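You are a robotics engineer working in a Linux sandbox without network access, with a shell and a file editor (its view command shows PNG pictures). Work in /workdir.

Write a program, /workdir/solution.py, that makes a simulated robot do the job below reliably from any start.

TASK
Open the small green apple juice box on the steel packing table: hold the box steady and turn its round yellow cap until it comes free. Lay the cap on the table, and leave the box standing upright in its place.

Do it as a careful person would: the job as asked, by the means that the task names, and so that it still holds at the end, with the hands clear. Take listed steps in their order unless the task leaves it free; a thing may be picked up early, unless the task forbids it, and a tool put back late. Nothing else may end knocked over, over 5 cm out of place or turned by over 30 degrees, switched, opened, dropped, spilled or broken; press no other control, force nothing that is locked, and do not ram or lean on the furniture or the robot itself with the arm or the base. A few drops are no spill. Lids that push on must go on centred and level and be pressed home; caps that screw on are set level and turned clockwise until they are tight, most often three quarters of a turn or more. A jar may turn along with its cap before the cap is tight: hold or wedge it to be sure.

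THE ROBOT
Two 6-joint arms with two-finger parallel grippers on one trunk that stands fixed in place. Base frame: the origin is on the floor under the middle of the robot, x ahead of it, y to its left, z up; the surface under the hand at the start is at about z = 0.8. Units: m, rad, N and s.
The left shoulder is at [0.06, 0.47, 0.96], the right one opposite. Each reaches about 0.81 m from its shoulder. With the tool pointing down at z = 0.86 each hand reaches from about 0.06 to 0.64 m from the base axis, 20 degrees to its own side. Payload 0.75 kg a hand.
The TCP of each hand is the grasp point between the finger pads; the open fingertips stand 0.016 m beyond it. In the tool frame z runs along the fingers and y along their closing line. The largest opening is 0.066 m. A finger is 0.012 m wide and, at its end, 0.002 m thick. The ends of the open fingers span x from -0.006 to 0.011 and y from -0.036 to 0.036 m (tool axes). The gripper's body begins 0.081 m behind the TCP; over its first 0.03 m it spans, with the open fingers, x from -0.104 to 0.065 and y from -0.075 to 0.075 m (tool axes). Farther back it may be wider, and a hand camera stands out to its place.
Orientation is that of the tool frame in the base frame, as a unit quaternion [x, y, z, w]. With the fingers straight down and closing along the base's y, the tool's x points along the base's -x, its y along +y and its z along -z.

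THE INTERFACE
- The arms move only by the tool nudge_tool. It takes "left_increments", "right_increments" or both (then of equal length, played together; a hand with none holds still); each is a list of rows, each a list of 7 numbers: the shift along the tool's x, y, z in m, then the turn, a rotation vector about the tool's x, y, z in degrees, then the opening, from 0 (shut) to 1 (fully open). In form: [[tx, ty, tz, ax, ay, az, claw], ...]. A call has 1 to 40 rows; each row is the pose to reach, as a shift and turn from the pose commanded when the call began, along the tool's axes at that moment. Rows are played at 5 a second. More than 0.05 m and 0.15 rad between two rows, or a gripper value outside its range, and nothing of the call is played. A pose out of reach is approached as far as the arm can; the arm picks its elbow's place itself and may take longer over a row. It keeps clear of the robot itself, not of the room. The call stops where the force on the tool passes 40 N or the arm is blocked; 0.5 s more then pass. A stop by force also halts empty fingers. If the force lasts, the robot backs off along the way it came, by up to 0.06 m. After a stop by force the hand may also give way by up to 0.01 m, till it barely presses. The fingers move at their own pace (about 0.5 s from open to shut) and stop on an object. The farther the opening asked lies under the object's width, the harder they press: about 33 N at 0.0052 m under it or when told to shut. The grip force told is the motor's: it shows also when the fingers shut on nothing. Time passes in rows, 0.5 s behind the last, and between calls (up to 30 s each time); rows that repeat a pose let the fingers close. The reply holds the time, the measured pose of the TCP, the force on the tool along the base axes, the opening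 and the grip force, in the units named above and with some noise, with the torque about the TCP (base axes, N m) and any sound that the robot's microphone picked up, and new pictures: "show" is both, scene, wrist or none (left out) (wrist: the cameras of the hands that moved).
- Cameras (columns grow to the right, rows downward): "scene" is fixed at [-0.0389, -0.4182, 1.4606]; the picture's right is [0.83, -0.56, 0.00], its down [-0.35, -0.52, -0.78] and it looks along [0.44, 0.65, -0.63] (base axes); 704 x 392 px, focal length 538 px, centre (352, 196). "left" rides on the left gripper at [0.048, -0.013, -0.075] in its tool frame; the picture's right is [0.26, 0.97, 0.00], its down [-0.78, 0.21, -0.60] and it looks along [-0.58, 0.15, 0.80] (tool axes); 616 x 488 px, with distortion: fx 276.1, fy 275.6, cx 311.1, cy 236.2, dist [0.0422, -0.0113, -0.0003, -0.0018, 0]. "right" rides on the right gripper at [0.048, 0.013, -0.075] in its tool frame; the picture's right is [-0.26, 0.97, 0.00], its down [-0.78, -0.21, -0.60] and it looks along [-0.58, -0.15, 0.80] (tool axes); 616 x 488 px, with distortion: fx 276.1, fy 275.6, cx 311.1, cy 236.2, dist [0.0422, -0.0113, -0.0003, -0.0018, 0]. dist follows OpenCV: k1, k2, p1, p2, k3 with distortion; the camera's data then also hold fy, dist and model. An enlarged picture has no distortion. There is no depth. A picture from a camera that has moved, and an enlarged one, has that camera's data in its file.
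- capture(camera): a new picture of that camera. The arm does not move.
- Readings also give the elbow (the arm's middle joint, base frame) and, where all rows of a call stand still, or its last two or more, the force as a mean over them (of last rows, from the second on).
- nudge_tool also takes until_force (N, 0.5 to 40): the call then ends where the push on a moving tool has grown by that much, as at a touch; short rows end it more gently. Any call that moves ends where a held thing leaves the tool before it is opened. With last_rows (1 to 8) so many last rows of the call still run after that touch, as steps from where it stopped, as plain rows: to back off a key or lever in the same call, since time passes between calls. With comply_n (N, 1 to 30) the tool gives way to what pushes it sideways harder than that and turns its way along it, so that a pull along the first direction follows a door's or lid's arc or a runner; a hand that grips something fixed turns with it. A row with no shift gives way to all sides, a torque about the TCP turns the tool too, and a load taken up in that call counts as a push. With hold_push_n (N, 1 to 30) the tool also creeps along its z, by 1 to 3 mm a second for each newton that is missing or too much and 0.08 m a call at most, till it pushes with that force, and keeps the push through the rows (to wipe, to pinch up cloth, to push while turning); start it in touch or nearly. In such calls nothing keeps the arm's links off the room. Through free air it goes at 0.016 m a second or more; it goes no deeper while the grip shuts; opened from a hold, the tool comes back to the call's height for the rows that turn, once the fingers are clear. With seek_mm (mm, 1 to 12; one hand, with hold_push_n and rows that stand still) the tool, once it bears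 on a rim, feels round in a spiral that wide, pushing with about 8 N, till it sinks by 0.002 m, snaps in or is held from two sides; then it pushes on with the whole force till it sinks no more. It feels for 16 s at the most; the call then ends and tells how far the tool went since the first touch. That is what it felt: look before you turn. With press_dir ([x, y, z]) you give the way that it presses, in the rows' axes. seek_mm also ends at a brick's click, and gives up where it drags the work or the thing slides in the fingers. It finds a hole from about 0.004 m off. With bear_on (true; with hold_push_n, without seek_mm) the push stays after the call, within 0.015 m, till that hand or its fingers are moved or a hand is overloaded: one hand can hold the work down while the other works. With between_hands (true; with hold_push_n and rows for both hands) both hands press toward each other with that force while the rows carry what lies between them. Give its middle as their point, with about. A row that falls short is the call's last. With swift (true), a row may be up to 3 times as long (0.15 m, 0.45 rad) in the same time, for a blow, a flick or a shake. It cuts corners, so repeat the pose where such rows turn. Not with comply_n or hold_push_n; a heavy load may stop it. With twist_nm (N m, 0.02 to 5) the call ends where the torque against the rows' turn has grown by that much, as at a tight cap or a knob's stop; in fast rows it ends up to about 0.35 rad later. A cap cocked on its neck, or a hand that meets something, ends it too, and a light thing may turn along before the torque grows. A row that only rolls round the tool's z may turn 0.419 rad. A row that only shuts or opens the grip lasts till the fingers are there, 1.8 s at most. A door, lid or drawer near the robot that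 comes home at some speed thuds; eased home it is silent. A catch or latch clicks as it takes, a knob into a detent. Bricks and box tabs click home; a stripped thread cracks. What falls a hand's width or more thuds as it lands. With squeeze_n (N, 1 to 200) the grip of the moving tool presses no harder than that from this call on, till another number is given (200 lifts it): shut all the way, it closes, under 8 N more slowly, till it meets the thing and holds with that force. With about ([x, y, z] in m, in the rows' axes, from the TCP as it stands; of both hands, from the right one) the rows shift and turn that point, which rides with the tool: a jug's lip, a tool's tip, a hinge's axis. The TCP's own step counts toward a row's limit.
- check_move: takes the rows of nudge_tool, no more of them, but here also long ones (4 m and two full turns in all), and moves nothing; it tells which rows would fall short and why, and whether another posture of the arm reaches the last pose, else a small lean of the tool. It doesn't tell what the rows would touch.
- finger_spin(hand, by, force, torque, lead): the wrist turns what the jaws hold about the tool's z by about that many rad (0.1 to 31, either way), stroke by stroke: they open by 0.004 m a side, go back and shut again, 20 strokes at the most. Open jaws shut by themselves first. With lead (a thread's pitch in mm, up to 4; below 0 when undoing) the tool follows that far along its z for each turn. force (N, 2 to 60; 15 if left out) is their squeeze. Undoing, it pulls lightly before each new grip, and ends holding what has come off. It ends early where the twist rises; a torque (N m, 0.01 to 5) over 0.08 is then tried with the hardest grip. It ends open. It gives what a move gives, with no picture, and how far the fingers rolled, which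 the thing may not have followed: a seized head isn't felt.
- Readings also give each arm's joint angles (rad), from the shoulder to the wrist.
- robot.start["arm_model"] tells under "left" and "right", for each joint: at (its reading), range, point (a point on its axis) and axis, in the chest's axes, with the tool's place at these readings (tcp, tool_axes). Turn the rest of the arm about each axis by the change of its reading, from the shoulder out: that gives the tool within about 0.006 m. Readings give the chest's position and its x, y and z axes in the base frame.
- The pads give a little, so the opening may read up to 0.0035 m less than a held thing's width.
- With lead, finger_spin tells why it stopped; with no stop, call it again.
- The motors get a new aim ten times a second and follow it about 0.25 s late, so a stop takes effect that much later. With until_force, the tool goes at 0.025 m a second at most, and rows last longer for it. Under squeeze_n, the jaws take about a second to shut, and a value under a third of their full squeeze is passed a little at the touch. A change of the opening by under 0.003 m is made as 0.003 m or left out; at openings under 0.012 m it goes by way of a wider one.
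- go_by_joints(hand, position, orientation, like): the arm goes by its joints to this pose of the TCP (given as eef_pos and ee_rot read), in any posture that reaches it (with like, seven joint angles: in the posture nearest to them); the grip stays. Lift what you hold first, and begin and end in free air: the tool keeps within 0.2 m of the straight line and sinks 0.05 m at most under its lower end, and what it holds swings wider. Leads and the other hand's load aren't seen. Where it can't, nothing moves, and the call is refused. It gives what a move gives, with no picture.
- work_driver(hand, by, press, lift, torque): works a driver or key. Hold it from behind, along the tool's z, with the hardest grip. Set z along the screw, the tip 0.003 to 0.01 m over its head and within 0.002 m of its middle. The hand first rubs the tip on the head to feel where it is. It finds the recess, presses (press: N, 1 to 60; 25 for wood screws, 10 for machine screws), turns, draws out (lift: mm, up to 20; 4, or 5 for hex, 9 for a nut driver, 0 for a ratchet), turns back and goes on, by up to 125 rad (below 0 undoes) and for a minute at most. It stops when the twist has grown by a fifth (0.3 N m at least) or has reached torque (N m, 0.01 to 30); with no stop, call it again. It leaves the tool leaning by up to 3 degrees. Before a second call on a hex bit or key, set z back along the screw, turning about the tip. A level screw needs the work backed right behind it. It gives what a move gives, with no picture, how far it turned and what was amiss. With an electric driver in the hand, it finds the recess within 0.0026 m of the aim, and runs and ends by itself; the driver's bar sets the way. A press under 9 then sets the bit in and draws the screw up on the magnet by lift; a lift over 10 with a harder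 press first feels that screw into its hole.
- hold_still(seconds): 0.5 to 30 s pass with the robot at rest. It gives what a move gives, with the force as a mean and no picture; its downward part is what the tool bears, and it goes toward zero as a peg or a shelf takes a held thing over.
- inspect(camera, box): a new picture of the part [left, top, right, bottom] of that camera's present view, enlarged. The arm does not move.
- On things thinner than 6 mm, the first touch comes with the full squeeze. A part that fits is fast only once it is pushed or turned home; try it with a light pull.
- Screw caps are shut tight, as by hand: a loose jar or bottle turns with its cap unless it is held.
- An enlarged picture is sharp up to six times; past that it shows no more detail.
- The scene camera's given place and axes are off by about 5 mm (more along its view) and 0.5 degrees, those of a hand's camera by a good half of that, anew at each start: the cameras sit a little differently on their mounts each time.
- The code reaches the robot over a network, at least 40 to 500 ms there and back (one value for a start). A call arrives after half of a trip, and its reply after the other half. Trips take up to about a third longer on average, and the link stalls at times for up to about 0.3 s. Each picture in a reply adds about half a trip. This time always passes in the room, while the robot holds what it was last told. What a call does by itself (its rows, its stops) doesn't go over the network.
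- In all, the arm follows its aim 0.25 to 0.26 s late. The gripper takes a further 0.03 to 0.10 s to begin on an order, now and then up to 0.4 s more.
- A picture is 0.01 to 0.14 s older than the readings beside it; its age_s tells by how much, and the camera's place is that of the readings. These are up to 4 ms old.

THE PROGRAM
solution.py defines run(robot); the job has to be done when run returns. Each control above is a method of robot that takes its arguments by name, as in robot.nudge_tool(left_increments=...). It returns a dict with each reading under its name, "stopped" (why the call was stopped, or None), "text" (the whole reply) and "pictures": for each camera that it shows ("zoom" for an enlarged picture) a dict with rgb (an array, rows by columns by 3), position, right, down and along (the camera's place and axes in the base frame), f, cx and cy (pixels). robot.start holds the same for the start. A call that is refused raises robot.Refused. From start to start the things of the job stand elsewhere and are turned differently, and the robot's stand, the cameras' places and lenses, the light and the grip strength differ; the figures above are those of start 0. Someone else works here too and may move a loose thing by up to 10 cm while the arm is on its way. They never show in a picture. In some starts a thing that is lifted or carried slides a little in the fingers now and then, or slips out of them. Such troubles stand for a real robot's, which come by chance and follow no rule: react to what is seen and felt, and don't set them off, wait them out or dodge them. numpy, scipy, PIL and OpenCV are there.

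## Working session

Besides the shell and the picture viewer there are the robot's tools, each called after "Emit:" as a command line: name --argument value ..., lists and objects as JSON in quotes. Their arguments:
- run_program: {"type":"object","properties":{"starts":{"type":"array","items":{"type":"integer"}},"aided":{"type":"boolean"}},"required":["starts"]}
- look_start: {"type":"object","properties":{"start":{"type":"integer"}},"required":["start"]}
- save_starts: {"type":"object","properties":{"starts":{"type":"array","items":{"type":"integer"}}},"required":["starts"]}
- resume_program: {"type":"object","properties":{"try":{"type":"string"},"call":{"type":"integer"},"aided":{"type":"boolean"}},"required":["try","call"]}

Start 0 reads:
time: 0.0
left_eef_pos: [0.2598, 0.1293, 1.1075]
left_ee_rot: [0.001, 1.0, 0.005, -0.002]
left_wrist_force: [0.2, -0.6, 0.0]
left_moment: [-0.02, -0.04, 0.02]
left_gripper_width: 0.066
left_grip_force: 0.1
left_joint angles: [1.04, 0.148, 0.0, 1.225, 0.0, 1.78, 1.038]
left_elbow: [0.112, 0.3811, 1.2481]
right_eef_pos: [0.314, -0.1645, 1.1092]
right_ee_rot: [-0.001, 1.0, -0.004, -0.002]
right_wrist_force: [-0.2, -1.3, -0.4]
right_moment: [0.0, 0.02, -0.01]
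right_gripper_width: 0.066
right_grip_force: 0.2
right_joint angles: [0.878, 0.157, 0.0, 1.206, -0.002, 1.789, 0.876]
right_elbow: [0.127, -0.3892, 1.2471]
chest position: [-0.0001, -0.0001, 0.96]
chest axes: [[1.0, -0.0002, 0.0], [0.0002, 1.0, 0.0], [0.0, 0.0, 1.0]]
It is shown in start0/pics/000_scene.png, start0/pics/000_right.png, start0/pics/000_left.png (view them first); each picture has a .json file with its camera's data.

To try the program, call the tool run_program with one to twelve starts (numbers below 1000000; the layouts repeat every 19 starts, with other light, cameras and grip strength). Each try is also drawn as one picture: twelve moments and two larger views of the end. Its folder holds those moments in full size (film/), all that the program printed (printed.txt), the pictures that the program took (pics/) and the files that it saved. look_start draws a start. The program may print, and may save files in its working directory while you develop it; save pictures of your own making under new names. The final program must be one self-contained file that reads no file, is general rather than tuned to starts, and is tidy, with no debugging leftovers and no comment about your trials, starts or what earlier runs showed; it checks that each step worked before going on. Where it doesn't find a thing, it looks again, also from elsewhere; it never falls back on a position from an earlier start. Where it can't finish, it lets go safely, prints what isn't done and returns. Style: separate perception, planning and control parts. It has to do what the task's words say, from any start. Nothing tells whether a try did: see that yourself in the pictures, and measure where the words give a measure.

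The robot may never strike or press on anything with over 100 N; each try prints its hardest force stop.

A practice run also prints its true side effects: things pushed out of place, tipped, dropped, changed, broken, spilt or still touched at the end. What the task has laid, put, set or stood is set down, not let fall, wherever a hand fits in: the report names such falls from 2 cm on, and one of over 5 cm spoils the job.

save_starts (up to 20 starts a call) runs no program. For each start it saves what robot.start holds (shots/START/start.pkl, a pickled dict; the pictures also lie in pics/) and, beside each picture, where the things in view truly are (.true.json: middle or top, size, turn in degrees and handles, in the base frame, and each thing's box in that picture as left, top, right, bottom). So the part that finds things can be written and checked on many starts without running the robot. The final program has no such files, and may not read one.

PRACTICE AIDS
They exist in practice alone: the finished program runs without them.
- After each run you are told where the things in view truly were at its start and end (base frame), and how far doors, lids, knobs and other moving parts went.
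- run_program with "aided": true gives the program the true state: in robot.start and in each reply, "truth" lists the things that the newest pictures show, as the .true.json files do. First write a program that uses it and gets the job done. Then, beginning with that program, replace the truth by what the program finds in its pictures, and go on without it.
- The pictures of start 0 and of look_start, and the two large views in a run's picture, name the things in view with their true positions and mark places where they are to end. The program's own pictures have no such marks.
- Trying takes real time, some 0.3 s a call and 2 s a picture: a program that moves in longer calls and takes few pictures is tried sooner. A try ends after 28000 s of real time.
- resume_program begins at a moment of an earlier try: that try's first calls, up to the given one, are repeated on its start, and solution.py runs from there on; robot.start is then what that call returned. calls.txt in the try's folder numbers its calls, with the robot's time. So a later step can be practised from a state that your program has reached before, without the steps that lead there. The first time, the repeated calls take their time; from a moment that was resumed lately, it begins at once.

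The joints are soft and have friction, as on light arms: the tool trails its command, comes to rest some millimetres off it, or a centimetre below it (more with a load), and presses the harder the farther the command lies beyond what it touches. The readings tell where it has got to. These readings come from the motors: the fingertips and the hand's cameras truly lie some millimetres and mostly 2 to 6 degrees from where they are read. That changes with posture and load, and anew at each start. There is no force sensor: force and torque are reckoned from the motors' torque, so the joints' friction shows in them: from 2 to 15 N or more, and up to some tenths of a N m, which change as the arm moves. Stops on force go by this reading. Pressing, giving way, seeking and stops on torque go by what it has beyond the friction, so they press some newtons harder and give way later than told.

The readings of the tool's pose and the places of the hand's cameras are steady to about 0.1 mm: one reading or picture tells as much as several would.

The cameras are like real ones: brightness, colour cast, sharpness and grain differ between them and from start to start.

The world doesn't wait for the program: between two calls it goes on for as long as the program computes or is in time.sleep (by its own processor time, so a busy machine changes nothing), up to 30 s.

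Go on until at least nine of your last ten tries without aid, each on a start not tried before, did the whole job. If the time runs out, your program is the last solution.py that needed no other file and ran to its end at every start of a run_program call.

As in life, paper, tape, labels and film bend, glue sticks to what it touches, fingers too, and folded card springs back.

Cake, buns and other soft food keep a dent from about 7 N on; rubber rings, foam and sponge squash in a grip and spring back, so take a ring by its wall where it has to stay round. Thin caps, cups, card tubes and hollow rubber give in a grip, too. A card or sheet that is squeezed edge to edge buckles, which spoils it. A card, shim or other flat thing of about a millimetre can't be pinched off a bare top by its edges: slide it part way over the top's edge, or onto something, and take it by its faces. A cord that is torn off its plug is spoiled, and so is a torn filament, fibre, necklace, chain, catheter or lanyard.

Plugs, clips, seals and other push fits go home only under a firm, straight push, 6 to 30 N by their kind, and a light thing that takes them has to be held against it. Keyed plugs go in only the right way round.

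```bash
cd /workdir; ls -laR . | head -50; cat start0/pics/*.json; nproc; free -g; python3 -V
```

```text
.:
total 16
drwxr-xr-x  4 agent agent 4096 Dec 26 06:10 .
drwxr-xr-x 22 root  root  4096 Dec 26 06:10 ..
drwxr-xr-x  2 agent agent 4096 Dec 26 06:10 pics
drwxr-xr-x  3 agent agent 4096 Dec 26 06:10 start0

./pics:
total 8
drwxr-xr-x 2 agent agent 4096 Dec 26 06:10 .
drwxr-xr-x 4 agent agent 4096 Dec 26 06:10 ..

./start0:
total 12
drwxr-xr-x 3 agent agent 4096 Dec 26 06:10 .
drwxr-xr-x 4 agent agent 4096 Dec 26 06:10 ..
drwxr-xr-x 2 agent agent 4096 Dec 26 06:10 pics

./start0/pics:
total 1176
drwxr-xr-x 2 agent agent   4096 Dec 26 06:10 .
drwxr-xr-x 3 agent agent   4096 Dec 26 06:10 ..
-rw-r--r-- 1 agent agent    276 Jan  1  1970 000_left.json
-rw-r--r-- 1 agent agent 382389 Jan  1  1970 000_left.png
-rw-r--r-- 1 agent agent    278 Jan  1  1970 000_right.json
-rw-r--r-- 1 agent agent 370916 Jan  1  1970 000_right.png
-rw-r--r-- 1 agent agent    197 Jan  1  1970 000_scene.json
-rw-r--r-- 1 agent agent 424479 Jan  1  1970 000_scene.png
{"position": [0.2119, 0.1151, 1.1817], "right": [-0.2548, 0.9669, 0.011], "down": [0.7797, 0.1987, 0.5938], "along": [0.572, 0.1599, -0.8045], "f": 276.1, "cx": 311.1, "cy": 236.2, "fy": 275.6, "dist": [0.0422, -0.0113, -0.0003, -0.0018, 0], "model": "radial", "age_s": 0.045}{"position": [0.2655, -0.1512, 1.1832], "right": [0.2546, 0.967, -0.009], "down": [0.7784, -0.1993, 0.5954], "along": [0.574, -0.1586, -0.8034], "f": 276.1, "cx": 311.1, "cy": 236.2, "fy": 275.6, "dist": [0.0422, -0.0113, -0.0003, -0.0018, 0], "model": "radial", "age_s": 0.024}{"position": [-0.0389, -0.4182, 1.4606], "right": [0.8279, -0.5608, 0.0], "down": [-0.3517, -0.5191, -0.779], "along": [0.4369, 0.645, -0.627], "f": 538.5, "cx": 352.0, "cy": 196.0, "age_s":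 0.043}2
               total        used        free      shared  buff/cache   available
Mem:               3           0           3           0           0           3
Swap:              0           0           0
Python 3.13.15
```

View /workdir/start0/pics/000_scene.png

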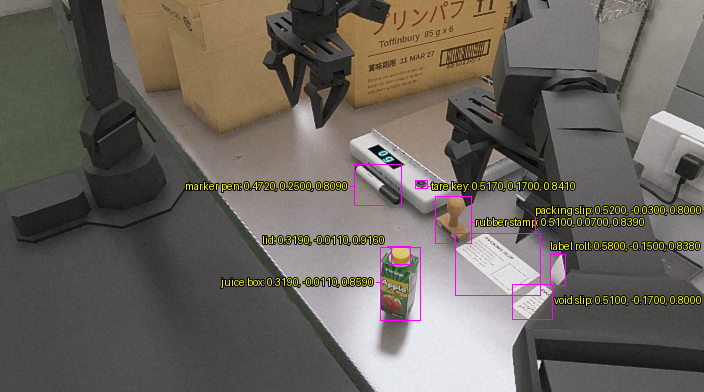

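View /workdir/start0/pics/000_right.png

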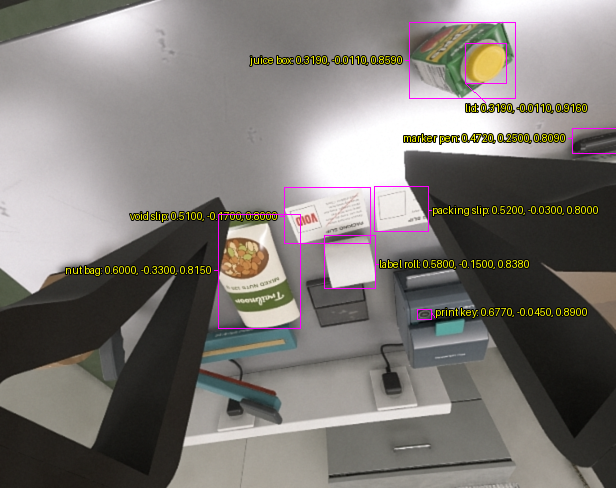

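View /workdir/start0/pics/000_left.png

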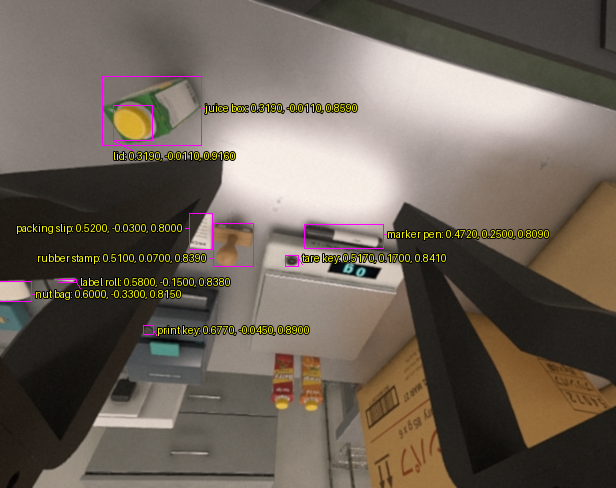

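Emit:
save_starts --starts '[0,1,2,3,4,5,6,7,8,9,10,11,12,13,14,15,16,17,18]'

```text
shots/0: start.pkl, pics/000_scene.true.json, pics/000_right.true.json, pics/000_left.true.json
shots/1: start.pkl, pics/000_scene.true.json, pics/000_right.true.json, pics/000_left.true.json
shots/2: start.pkl, pics/000_scene.true.json, pics/000_right.true.json, pics/000_left.true.json
shots/3: start.pkl, pics/000_scene.true.json, pics/000_right.true.json, pics/000_left.true.json
shots/4: start.pkl, pics/000_scene.true.json, pics/000_right.true.json, pics/000_left.true.json
shots/5: start.pkl, pics/000_scene.true.json, pics/000_right.true.json, pics/000_left.true.json
shots/6: start.pkl, pics/000_scene.true.json, pics/000_right.true.json, pics/000_left.true.json
shots/7: start.pkl, pics/000_scene.true.json, pics/000_right.true.json, pics/000_left.true.json
shots/8: start.pkl, pics/000_scene.true.json, pics/000_right.true.json, pics/000_left.true.json
shots/9: start.pkl, pics/000_scene.true.json, pics/000_right.true.json, pics/000_left.true.json
shots/10: start.pkl, pics/000_scene.true.json, pics/000_right.true.json, pics/000_left.true.json
shots/11: start.pkl, pics/000_scene.true.json, pics/000_right.true.json, pics/000_left.true.json
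shots/12: start.pkl, pics/000_scene.true.json, pics/000_right.true.json, pics/000_left.true.json
shots/13: start.pkl, pics/000_scene.true.json, pics/000_right.true.json, pics/000_left.true.json
shots/14: start.pkl, pics/000_scene.true.json, pics/000_right.true.json, pics/000_left.true.json
shots/15: start.pkl, pics/000_scene.true.json, pics/000_right.true.json, pics/000_left.true.json
shots/16: start.pkl, pics/000_scene.true.json, pics/000_right.true.json, pics/000_left.true.json
shots/17: start.pkl, pics/000_scene.true.json, pics/000_right.true.json, pics/000_left.true.json
shots/18: start.pkl, pics/000_scene.true.json, pics/000_right.true.json, pics/000_left.true.json
```

```bash
cd /workdir; ls shots/0 shots/0/pics; cat shots/0/pics/000_scene.true.json; echo; python3 -c "
import pickle,pprint
s=pickle.load(open('shots/0/start.pkl','rb'))
for k,v in s.items():
    if k=='pictures':
        for c,p in v.items(): print(c,{a:(b if a!='rgb' else b.shape) for a,b in p.items()})
    else: print(k, v)
"; pip list 2>/dev/null
```

```text
shots/0:
pics
start.pkl

shots/0/pics:
000_left.json
000_left.png
000_left.true.json
000_right.json
000_right.png
000_right.true.json
000_scene.json
000_scene.png
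000_scene.true.json
{"time_s": 0.0, "things": [{"name": "juice box", "centre": [0.319, -0.011, 0.859], "size": [0.048, 0.038, 0.118], "yaw": -63.0, "tilt": 0, "foot_top_z": [0.8, 0.918], "box": [380, 247, 420, 320]}, {"name": "lid", "centre": [0.319, -0.011, 0.916], "size": [0.027, 0.027, 0.011], "yaw": -63.0, "tilt": 0, "foot_top_z": [0.91, 0.921], "box": [391, 246, 410, 264]}, {"name": "void slip", "centre": [0.51, -0.17, 0.8], "corners": [[0.552, -0.23, 0.8], [0.543, -0.105, 0.8], [0.468, -0.11, 0.8], [0.477, -0.235, 0.8]], "top_z": 0.801, "own_corners": [[0.468, -0.11, 0.8], [0.477, -0.235, 0.8], [0.552, -0.23, 0.8], [0.543, -0.105, 0.8]], "lies_open": 1.0, "box": [512, 284, 552, 319]}, {"name": "tare key", "centre": [0.517, 0.17, 0.841], "handles": [[0.517, 0.17, 0.843]], "moves": "slides", "axis": [0.0, 0.0, -1.0], "now": -0.0, "shut_open": [0.0, 0.002], "box": [415, 180, 427, 188]}, {"name": "rubber stamp", "centre": [0.51, 0.07, 0.839], "size": [0.062, 0.032, 0.078], "yaw": -90.0, "tilt": 0, "foot_top_z": [0.8, 0.878], "handles": [[0.51, 0.07, 0.861]], "box": [435, 196, 471, 243]}, {"name": "marker pen", "centre": [0.472, 0.25, 0.809], "size": [0.135, 0.02, 0.018], "yaw": -90.0, "tilt": 0, "foot_top_z": [0.8, 0.818], "box": [354, 164, 401, 205]}, {"name": "label roll", "centre": [0.58, -0.15, 0.838], "size": [0.07, 0.076, 0.076], "yaw": -90.0, "tilt": 0, "foot_top_z": [0.8, 0.876], "box": [550, 254, 565, 285]}, {"name": "packing slip", "centre": [0.52, -0.03, 0.8], "size": [0.125, 0.075, 0.0], "yaw": -90.0, "tilt": 0, "foot_top_z": [0.8, 0.8], "box": [455, 233, 540, 295]}, {"name": "print key", "centre": [0.677, -0.045, 0.89], "handles": [[0.677, -0.045, 0.892]], "moves": "slides", "axis": [0.0, 0.0, -1.0], "now": -0.0, "shut_open": [0.0, 0.002]}, {"name": "nut bag",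 "centre": [0.6, -0.33, 0.815], "corners": [[0.719, -0.39, 0.816], [0.719, -0.269, 0.817], [0.471, -0.266, 0.815], [0.471, -0.395, 0.815]], "top_z": 0.835}]}
stopped None
text time: 0.0
left_eef_pos: [0.2598, 0.1293, 1.1075]
left_ee_rot: [0.001, 1.0, 0.005, -0.002]
left_wrist_force: [0.2, -0.6, 0.0]
left_moment: [-0.02, -0.04, 0.02]
left_gripper_width: 0.066
left_grip_force: 0.1
left_joint angles: [1.04, 0.148, 0.0, 1.225, 0.0, 1.78, 1.038]
left_elbow: [0.112, 0.3811, 1.2481]
right_eef_pos: [0.314, -0.1645, 1.1092]
right_ee_rot: [-0.001, 1.0, -0.004, -0.002]
right_wrist_force: [-0.2, -1.3, -0.4]
right_moment: [0.0, 0.02, -0.01]
right_gripper_width: 0.066
right_grip_force: 0.2
right_joint angles: [0.878, 0.157, 0.0, 1.206, -0.002, 1.789, 0.876]
right_elbow: [0.127, -0.3892, 1.2471]
chest position: [-0.0001, -0.0001, 0.96]
chest axes: [[1.0, -0.0002, 0.0], [0.0002, 1.0, 0.0], [0.0, 0.0, 1.0]]
time 0.0
left_eef_pos [0.2598, 0.1293, 1.1075]
left_ee_rot [0.001, 1.0, 0.005, -0.002]
left_wrist_force [0.2, -0.6, 0.0]
left_moment [-0.02, -0.04, 0.02]
left_gripper_width 0.066
left_grip_force 0.1
left_joint angles [1.04, 0.148, 0.0, 1.225, 0.0, 1.78, 1.038]
left_elbow [0.112, 0.3811, 1.2481]
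right_eef_pos [0.314, -0.1645, 1.1092]
right_ee_rot [-0.001, 1.0, -0.004, -0.002]
right_wrist_force [-0.2, -1.3, -0.4]
right_moment [0.0, 0.02, -0.01]
right_gripper_width 0.066
right_grip_force 0.2
right_joint angles [0.878, 0.157, 0.0, 1.206, -0.002, 1.789, 0.876]
right_elbow [0.127, -0.3892, 1.2471]
chest position [-0.0001, -0.0001, 0.96]
chest axes [[1.0, -0.0002, 0.0], [0.0002, 1.0, 0.0], [0.0, 0.0, 1.0]]
scene {'position': array([-0.0389, -0.4182,  1.4606]), 'right': array([ 0.8279, -0.5608,  0.    ]), 'down': array([-0.3517, -0.5191, -0.779 ]), 'along': array([ 0.4369,  0.645 , -0.627 ]), 'f': 538.5, 'cx': 352.0, 'cy': 196.0, 'age_s': 0.043, 'rgb': (392, 704, 3)}
right {'position': array([ 0.2655, -0.1512,  1.1832]), 'right': array([ 0.2546,  0.967 , -0.009 ]), 'down': array([ 0.7784, -0.1993,  0.5954]), 'along': array([ 0.574 , -0.1586, -0.8034]), 'f': 276.1, 'cx': 311.1, 'cy': 236.2, 'fy': 275.6, 'dist': array([ 0.0422, -0.0113, -0.0003, -0.0018,  0.    ]), 'model': 'radial', 'age_s': 0.024, 'rgb': (488, 616, 3)}
left {'position': array([0.2119, 0.1151, 1.1817]), 'right': array([-0.2548,  0.9669,  0.011 ]), 'down': array([0.7797, 0.1987, 0.5938]), 'along': array([ 0.572 ,  0.1599, -0.8045]), 'f': 276.1, 'cx': 311.1, 'cy': 236.2, 'fy': 275.6, 'dist': array([ 0.0422, -0.0113, -0.0003, -0.0018,  0.    ]), 'model': 'radial', 'age_s': 0.045, 'rgb': (488, 616, 3)}
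arm_model {'left': {'at': [1.03987, 0.14765, 0.0, 1.22452, 0.0007, 1.78076, 1.03795], 'range': [[-3.05433, 3.05433], [-1.81514, 1.22173], [0.0, 0.0], [0.03491, 3.10669], [-3.05433, 3.05433], [-1.8326, 2.19911], [-3.05433, 3.05433]], 'point': [[0.06, 0.47, -0.048], [0.06, 0.47, 0.0], [0.06, 0.47, 0.0], [0.1122, 0.3812, 0.288], [0.2114, 0.2121, 0.3275], [0.2611, 0.1275, 0.3472], [0.2604, 0.1285, 0.2425]], 'axis': [[0.0, 0.0, -1.0], [0.8623, 0.5064, 0.0], [0.0, 0.0, 0.0], [0.8623, 0.5064, 0.0], [-0.4964, 0.8454, -0.1974], [0.8624, 0.5062, -0.0007], [0.0063, -0.0093, 0.9999]], 'slides': [False, False, False, False, False, False, False], 'tcp': [0.2599, 0.1294, 0.1475], 'tool_axes': [[-1.0, 0.0012, 0.0055], [0.0013, 1.0, 0.0093], [-0.0055, 0.0093, -0.9999]]}, 'right': {'at': [0.8786, 0.15673, 0.0, 1.20585, -0.00244, 1.78826, 0.87598], 'range': [[-3.05433, 3.05433], [-1.81514, 1.22173], [0.0, 0.0], [0.03491, 3.10669], [-3.05433, 3.05433], [-1.8326, 2.19911], [-3.05433, 3.05433]], 'point': [[0.06, -0.47, -0.0481], [0.06, -0.47, 0.0], [0.06, -0.47, 0.0], [0.1274, -0.3887, 0.287], [0.2523, -0.238, 0.3284], [0.3148, -0.1627, 0.349], [0.3143, -0.1636, 0.2443]], 'axis': [[0.0, 0.0, 1.0], [-0.7699, 0.6382, 0.0], [0.0, 0.0, 0.0], [-0.7699, 0.6382, 0.0], [0.6244, 0.7532, 0.2066], [-0.7695, 0.6386, -0.0025], [-0.004, -0.0087, -1.0]], 'slides': [False, False, False, False, False, False, False], 'tcp': [0.314, -0.1644, 0.1493], 'tool_axes': [[-1.0, -0.0012, 0.0032], [-0.0013, 1.0, -0.0087], [-0.0032, -0.0087, -1.0]]}}
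```

```bash
cd /workdir; python3 -c "
import pickle,json
for i in range(19):
    s=pickle.load(open(f'shots/{i}/start.pkl','rb'))
    seen={}
    for c in ['scene','left','right']:
        for t in json.load(open(f'shots/{i}/pics/000_{c}.true.json'))['things']:
            seen.setdefault(t['name'],t)
            if 'box' in t: seen[t['name']].setdefault('in',[]).append(c)
    b=seen['juice box'];l=seen['lid']
    print(i,b['centre'],b['size'],b['yaw'],b['foot_top_z'],b.get('in'),'|',l['centre'],l['size'],l['foot_top_z'],l.get('in'),s['left_eef_pos'],s['right_eef_pos'],s['chest position'],s['pictures']['scene']['position'])
    print('     ',[(k,v['centre'][:2]) for k,v in seen.items() if k not in('lid','juice box')])
"
python3 -c "
from PIL import Image
for c,(w,h) in dict(scene=(704,392),left=(616,488),right=(616,488)).items():
  for part,ids in enumerate([range(0,9),range(9,19)]):
    s=0.7
    W,H=int(w*s),int(h*s)
    m=Image.new('RGB',(W*4,H*3))
    for k,i in enumerate(ids):
        m.paste(Image.open(f'/workdir/shots/{i}/pics/000_{c}.png').resize((W,H)),((k%4)*W,(k//4)*H))
    m.save(f'/tmp/m_{c}{part}.png')
"
```

```text
0 [0.319, -0.011, 0.859] [0.048, 0.038, 0.118] -63.0 [0.8, 0.918] ['scene', 'left', 'right'] | [0.319, -0.011, 0.916] [0.027, 0.027, 0.011] [0.91, 0.921] ['scene', 'left', 'right'] [0.2598, 0.1293, 1.1075] [0.314, -0.1645, 1.1092] [-0.0001, -0.0001, 0.96] [-0.0389 -0.4182  1.4606]
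      [('void slip', [0.51, -0.17]), ('tare key', [0.517, 0.17]), ('rubber stamp', [0.51, 0.07]), ('marker pen', [0.472, 0.25]), ('label roll', [0.58, -0.15]), ('packing slip', [0.52, -0.03]), ('print key', [0.677, -0.045]), ('nut bag', [0.6, -0.33])]
1 [0.339, -0.035, 0.859] [0.048, 0.038, 0.118] -162.0 [0.8, 0.918] ['scene', 'left', 'right'] | [0.339, -0.035, 0.916] [0.027, 0.027, 0.011] [0.91, 0.921] ['scene', 'left', 'right'] [0.2795, 0.0778, 1.0774] [0.2648, -0.1186, 1.0772] [-0.0002, -0.0, 0.9599] [-0.0329  0.3945  1.4204]
      [('rubber stamp', [0.56, 0.07]), ('tare key', [0.567, 0.17]), ('marker pen', [0.522, 0.25]), ('void slip', [0.56, -0.17]), ('packing slip', [0.57, -0.03]), ('label roll', [0.63, -0.15])]
2 [0.453, 0.08, 0.859] [0.048, 0.038, 0.118] -12.0 [0.8, 0.918] ['scene', 'left', 'right'] | [0.453, 0.08, 0.916] [0.027, 0.027, 0.011] [0.91, 0.921] ['scene', 'right'] [0.3522, 0.2257, 1.0734] [0.2871, -0.0406, 1.0597] [0.0002, 0.0, 0.96] [ 0.1756 -0.3462  1.4387]
      [('tare key', [0.517, 0.22]), ('marker pen', [0.472, 0.3]), ('rubber stamp', [0.51, 0.12]), ('void slip', [0.51, -0.12]), ('packing slip', [0.52, 0.02]), ('label roll', [0.58, -0.1]), ('parcel scale', [0.638, 0.3]), ('long parcel carton right flap', [0.397, 0.661]), ('print key', [0.677, 0.005])]
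3 [0.424, 0.078, 0.859] [0.048, 0.038, 0.118] -153.0 [0.8, 0.918] ['scene', 'left'] | [0.424, 0.078, 0.916] [0.027, 0.027, 0.011] [0.91, 0.921] ['scene', 'left'] [0.3503, 0.229, 1.0518] [0.2758, -0.0899, 1.0558] [-0.0002, -0.0001, 0.96] [-0.0706  0.4385  1.3586]
      [('tare key', [0.517, 0.27]), ('rubber stamp', [0.51, 0.17]), ('marker pen', [0.472, 0.35]), ('packing slip', [0.52, 0.07]), ('void slip', [0.51, -0.07]), ('label roll', [0.58, -0.05]), ('parcel scale', [0.638, 0.35]), ('print key', [0.677, 0.055]), ('nut bag', [0.6, -0.23]), ('label printer', [0.727, 0.09])]
4 [0.35, 0.116, 0.859] [0.048, 0.038, 0.118] -170.0 [0.8, 0.918] ['scene', 'left', 'right'] | [0.35, 0.116, 0.916] [0.027, 0.027, 0.011] [0.91, 0.921] ['scene', 'left', 'right'] [0.3395, 0.2846, 1.0567] [0.353, -0.0276, 1.022] [0.0003, -0.0, 0.9601] [0.5292 0.8467 1.6336]
      [('packing slip', [0.52, 0.02]), ('marker pen', [0.472, 0.3]), ('void slip', [0.51, -0.12]), ('tare key', [0.517, 0.22]), ('rubber stamp', [0.51, 0.12]), ('label roll', [0.58, -0.1]), ('print key', [0.677, 0.005]), ('parcel scale', [0.638, 0.3]), ('nut bag', [0.6, -0.28]), ('label printer', [0.727, 0.04]), ('ink pad', [0.715, -0.135]), ('printer lid', [0.763, 0.04])]
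5 [0.398, 0.092, 0.859] [0.048, 0.038, 0.118] -99.0 [0.8, 0.918] ['scene', 'left', 'right'] | [0.398, 0.092, 0.916] [0.027, 0.027, 0.011] [0.91, 0.921] ['scene', 'left', 'right'] [0.2922, 0.201, 1.1055] [0.3426, -0.09, 1.0234] [0.0001, -0.0002, 0.96] [-0.1015  0.3377  1.4358]
      [('void slip', [0.51, -0.12]), ('label roll', [0.58, -0.1]), ('packing slip', [0.52, 0.02]), ('rubber stamp', [0.51, 0.12]), ('tare key', [0.517, 0.22]), ('marker pen', [0.472, 0.3]), ('print key', [0.677, 0.005]), ('nut bag', [0.6, -0.28]), ('ink pad', [0.715, -0.135]), ('label printer', [0.727, 0.04])]
6 [0.24, 0.132, 0.859] [0.048, 0.038, 0.118] 85.0 [0.8, 0.918] ['scene', 'right'] | [0.24, 0.132, 0.916] [0.027, 0.027, 0.011] [0.91, 0.921] ['scene'] [0.2983, 0.3943, 1.0772] [0.2896, 0.0037, 1.0213] [-0.0, -0.0001, 0.9598] [0.7211 0.3388 1.4099]
      [('void slip', [0.51, -0.07]), ('marker pen', [0.472, 0.35]), ('packing slip', [0.52, 0.07]), ('long parcel carton right flap', [0.397, 0.711]), ('tare key', [0.517, 0.27]), ('label roll', [0.58, -0.05]), ('print key', [0.677, 0.055]), ('parcel scale', [0.638, 0.35]), ('nut bag', [0.6, -0.23])]
7 [0.382, -0.19, 0.859] [0.048, 0.038, 0.118] -42.0 [0.8, 0.918] ['scene', 'left', 'right'] | [0.382, -0.19, 0.916] [0.027, 0.027, 0.011] [0.91, 0.921] ['scene', 'left', 'right'] [0.2895, -0.0161, 1.0217] [0.371, -0.3578, 1.0865] [0.0001, -0.0002, 0.96] [ 0.2384 -0.7092  1.3961]
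      [('rubber stamp', [0.51, 0.07]), ('packing slip', [0.52, -0.03]), ('tare key', [0.517, 0.17]), ('void slip', [0.51, -0.17]), ('nut bag', [0.6, -0.33]), ('label roll', [0.58, -0.15]), ('marker pen', [0.472, 0.25]), ('tape gun roll', [0.575, -0.64]), ('print key', [0.677, -0.045])]
8 [0.241, 0.058, 0.859] [0.048, 0.038, 0.118] 73.0 [0.8, 0.918] ['scene'] | [0.241, 0.058, 0.916] [0.027, 0.027, 0.011] [0.91, 0.921] ['scene'] [0.4194, 0.3752, 1.055] [0.3474, -0.0666, 1.0227] [-0.0, 0.0, 0.96] [0.8073 0.074  1.4699]
      [('marker pen', [0.472, 0.35]), ('void slip', [0.51, -0.07]), ('label roll', [0.58, -0.05]), ('packing slip', [0.52, 0.07]), ('rubber stamp', [0.51, 0.17]), ('parcel scale', [0.638, 0.35]), ('long parcel carton right flap', [0.397, 0.711]), ('nut bag', [0.6, -0.23]), ('print key', [0.677, 0.055]), ('ink pad', [0.715, -0.085]), ('label printer', [0.727, 0.09]), ('long parcel carton front flap', [0.279, 0.79])]
9 [0.371, -0.053, 0.859] [0.048, 0.038, 0.118] 110.0 [0.8, 0.918] ['scene', 'left', 'right'] | [0.371, -0.053, 0.916] [0.027, 0.027, 0.011] [0.91, 0.921] ['scene', 'left', 'right'] [0.3481, 0.067, 1.0226] [0.286, -0.209, 1.1196] [-0.0001, -0.0001, 0.96] [1.0454 0.0174 1.6068]
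      [('rubber stamp', [0.51, 0.17]), ('packing slip', [0.52, 0.07]), ('void slip', [0.51, -0.07]), ('tare key', [0.517, 0.27]), ('label roll', [0.58, -0.05]), ('print key', [0.677, 0.055]), ('marker pen', [0.472, 0.35]), ('label printer', [0.727, 0.09]), ('printer lid', [0.763, 0.09]), ('ink pad', [0.715, -0.085]), ('nut bag', [0.6, -0.23]), ('parcel scale', [0.638, 0.35])]
10 [0.424, 0.099, 0.859] [0.048, 0.038, 0.118] -36.0 [0.8, 0.918] ['scene', 'left', 'right'] | [0.424, 0.099, 0.916] [0.027, 0.027, 0.011] [0.91, 0.921] ['scene', 'left', 'right'] [0.2993, 0.1898, 1.0995] [0.3507, -0.0466, 1.0223] [0.0001, 0.0001, 0.9599] [ 0.507  -0.5303  1.1058]
      [('void slip', [0.56, -0.12]), ('packing slip', [0.57, 0.02]), ('rubber stamp', [0.56, 0.12]), ('label roll', [0.63, -0.1]), ('tare key', [0.567, 0.22]), ('marker pen', [0.522, 0.3]), ('print key', [0.727, 0.005]), ('nut bag', [0.65, -0.28])]
11 [0.429, -0.131, 0.859] [0.048, 0.038, 0.118] -52.0 [0.8, 0.918] ['scene', 'left', 'right'] | [0.429, -0.131, 0.916] [0.027, 0.027, 0.011] [0.91, 0.921] ['scene', 'left', 'right'] [0.3535, 0.0232, 1.0216] [0.4336, -0.3454, 1.0549] [0.0, -0.0, 0.9599] [-0.4159 -0.658   1.4993]
      [('rubber stamp', [0.51, 0.07]), ('packing slip', [0.52, -0.03]), ('tare key', [0.517, 0.17]), ('nut bag', [0.6, -0.33]), ('void slip', [0.51, -0.17]), ('label roll', [0.58, -0.15]), ('marker pen', [0.472, 0.25]), ('print key', [0.677, -0.045]), ('tape gun roll', [0.575, -0.64]), ('sealer arm', [0.78, -0.428]), ('tape gun roller', [0.518, -0.64]), ('ink pad', [0.715, -0.185]), ('label printer', [0.727, -0.01]), ('parcel scale', [0.638, 0.25])]
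12 [0.391, 0.129, 0.859] [0.048, 0.038, 0.118] 70.0 [0.8, 0.918] ['scene', 'left', 'right'] | [0.391, 0.129, 0.916] [0.027, 0.027, 0.011] [0.91, 0.921] ['scene', 'left', 'right'] [0.3351, 0.2509, 1.1134] [0.3517, -0.0404, 1.0213] [-0.0001, 0.0, 0.96] [ 1.0589 -0.1362  1.5718]
      [('void slip', [0.51, -0.07]), ('label roll', [0.58, -0.05]), ('packing slip', [0.52, 0.07]), ('rubber stamp', [0.51, 0.17]), ('tare key', [0.517, 0.27]), ('marker pen', [0.472, 0.35]), ('print key', [0.677, 0.055]), ('nut bag', [0.6, -0.23]), ('ink pad', [0.715, -0.085]), ('label printer', [0.727, 0.09]), ('parcel scale', [0.638, 0.35]), ('printer lid', [0.763, 0.09])]
13 [0.338, -0.115, 0.859] [0.048, 0.038, 0.118] -137.0 [0.8, 0.918] ['scene', 'left', 'right'] | [0.338, -0.115, 0.916] [0.027, 0.027, 0.011] [0.91, 0.921] ['scene', 'left', 'right'] [0.3503, 0.0517, 1.0223] [0.2744, -0.224, 1.1391] [0.0001, 0.0002, 0.9599] [1.500e-03 1.528e+00 1.957e+00]
      [('rubber stamp', [0.51, 0.07]), ('tare key', [0.517, 0.17]), ('packing slip', [0.52, -0.03]), ('marker pen', [0.472, 0.25]), ('void slip', [0.51, -0.17]), ('label roll', [0.58, -0.15]), ('print key', [0.677, -0.045]), ('parcel scale', [0.638, 0.25]), ('label printer', [0.727, -0.01]), ('printer lid', [0.763, -0.01])]
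14 [0.37, -0.074, 0.859] [0.048, 0.038, 0.118] -5.0 [0.8, 0.918] ['scene', 'left', 'right'] | [0.37, -0.074, 0.916] [0.027, 0.027, 0.011] [0.91, 0.921] ['scene', 'right'] [0.2841, 0.0595, 1.0447] [0.293, -0.1996, 1.1124] [0.0, 0.0001, 0.9601] [0.2432 0.4134 1.4287]
      [('rubber stamp', [0.51, 0.07]), ('tare key', [0.517, 0.17]), ('packing slip', [0.52, -0.03]), ('marker pen', [0.472, 0.25]), ('void slip', [0.51, -0.17]), ('label roll', [0.58, -0.15]), ('print key', [0.677, -0.045]), ('nut bag', [0.6, -0.33])]
15 [0.445, -0.107, 0.859] [0.048, 0.038, 0.118] 45.0 [0.8, 0.918] ['scene', 'right'] | [0.445, -0.107, 0.916] [0.027, 0.027, 0.011] [0.91, 0.921] ['scene'] [0.2881, 0.0332, 1.0671] [0.3453, -0.2361, 1.0603] [0.0, 0.0002, 0.9599] [ 0.7721 -0.4544  1.3158]
      [('void slip', [0.56, -0.12]), ('rubber stamp', [0.56, 0.12]), ('label roll', [0.63, -0.1]), ('packing slip', [0.57, 0.02]), ('nut bag', [0.65, -0.28]), ('tare key', [0.567, 0.22]), ('marker pen', [0.522, 0.3])]
16 [0.333, -0.132, 0.859] [0.048, 0.038, 0.118] 176.0 [0.8, 0.918] ['scene', 'left', 'right'] | [0.333, -0.132, 0.916] [0.027, 0.027, 0.011] [0.91, 0.921] ['scene', 'left', 'right'] [0.2882, 0.0356, 1.0671] [0.3143, -0.277, 1.1254] [0.0001, -0.0001, 0.9601] [0.3507 0.5756 1.7395]
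      [('rubber stamp', [0.51, 0.07]), ('tare key', [0.517, 0.17]), ('packing slip', [0.52, -0.03]), ('marker pen', [0.472, 0.25]), ('void slip', [0.51, -0.17]), ('label roll', [0.58, -0.15]), ('print key', [0.677, -0.045]), ('nut bag', [0.6, -0.33])]
17 [0.432, 0.06, 0.859] [0.048, 0.038, 0.118] -106.0 [0.8, 0.918] ['scene', 'left', 'right'] | [0.432, 0.06, 0.916] [0.027, 0.027, 0.011] [0.91, 0.921] ['scene'] [0.2931, 0.2002, 1.1215] [0.282, -0.068, 1.0711] [0.0, -0.0, 0.96] [-0.0348  0.4322  1.3961]
      [('void slip', [0.51, -0.12]), ('tare key', [0.517, 0.22]), ('packing slip', [0.52, 0.02]), ('rubber stamp', [0.51, 0.12]), ('marker pen', [0.472, 0.3]), ('label roll', [0.58, -0.1]), ('print key', [0.677, 0.005])]
18 [0.39, -0.03, 0.859] [0.048, 0.038, 0.118] -54.0 [0.8, 0.918] ['scene', 'left', 'right'] | [0.39, -0.03, 0.916] [0.027, 0.027, 0.011] [0.91, 0.921] ['scene', 'left'] [0.3346, 0.1163, 1.0238] [0.3104, -0.1704, 1.0563] [0.0, 0.0001, 0.9599] [-0.0135 -0.3777  1.4573]
      [('rubber stamp', [0.51, 0.17]), ('packing slip', [0.52, 0.07]), ('tare key', [0.517, 0.27]), ('void slip', [0.51, -0.07]), ('label roll', [0.58, -0.05]), ('marker pen', [0.472, 0.35]), ('print key', [0.677, 0.055]), ('nut bag', [0.6, -0.23]), ('label printer', [0.727, 0.09]), ('parcel scale', [0.638, 0.35]), ('printer lid', [0.763, 0.09])]
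```

View /tmp/m_scene0.png

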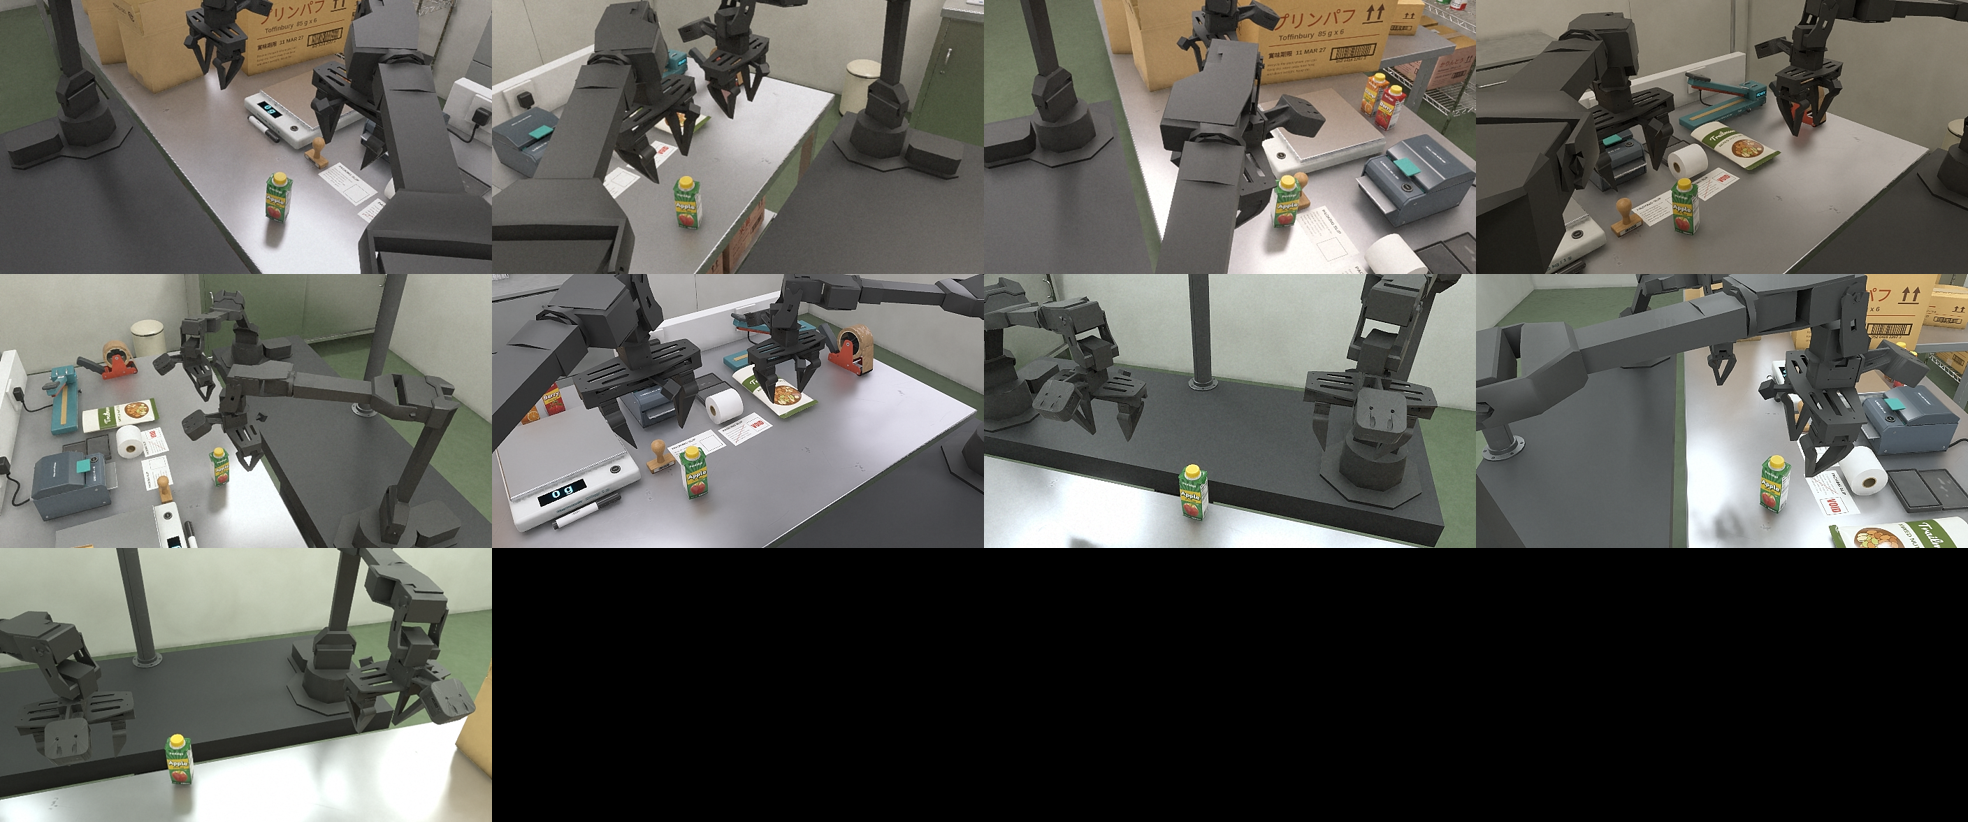

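View /tmp/m_scene1.png

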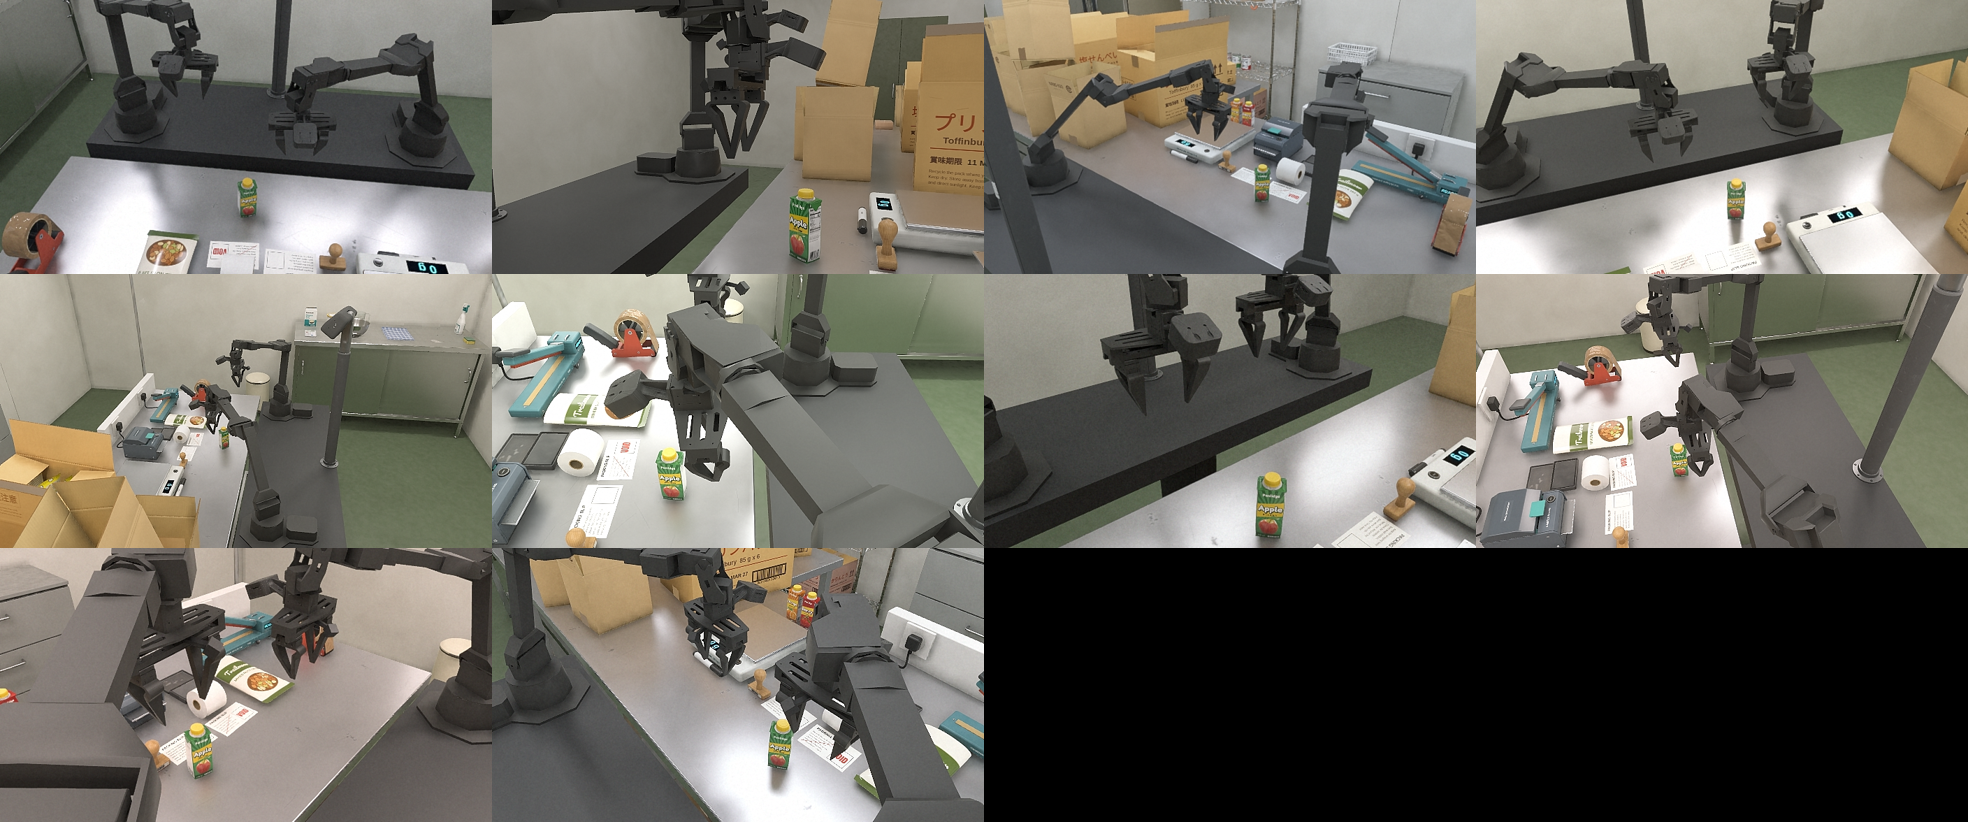

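```bash
cd /workdir; python3 -c "
from PIL import Image
import json
m=Image.new('RGB',(7*260,3*360))
for i in range(19):
    t=[t for t in json.load(open(f'shots/{i}/pics/000_scene.true.json'))['things'] if t['name']=='juice box'][0]
    l,tp,r,b=t['box']; cx,cy=(l+r)/2,(tp+b)/2; h=(b-tp)*0.65; w=h*260/360
    m.paste(Image.open(f'shots/{i}/pics/000_scene.png').resize((260,360),Image.BICUBIC,box=(max(0,cx-w),cy-h,cx+w,min(392,cy+h))),((i%7)*260,(i//7)*360))
m.save('/tmp/crops.png')
"
```

```text
(no output)
```

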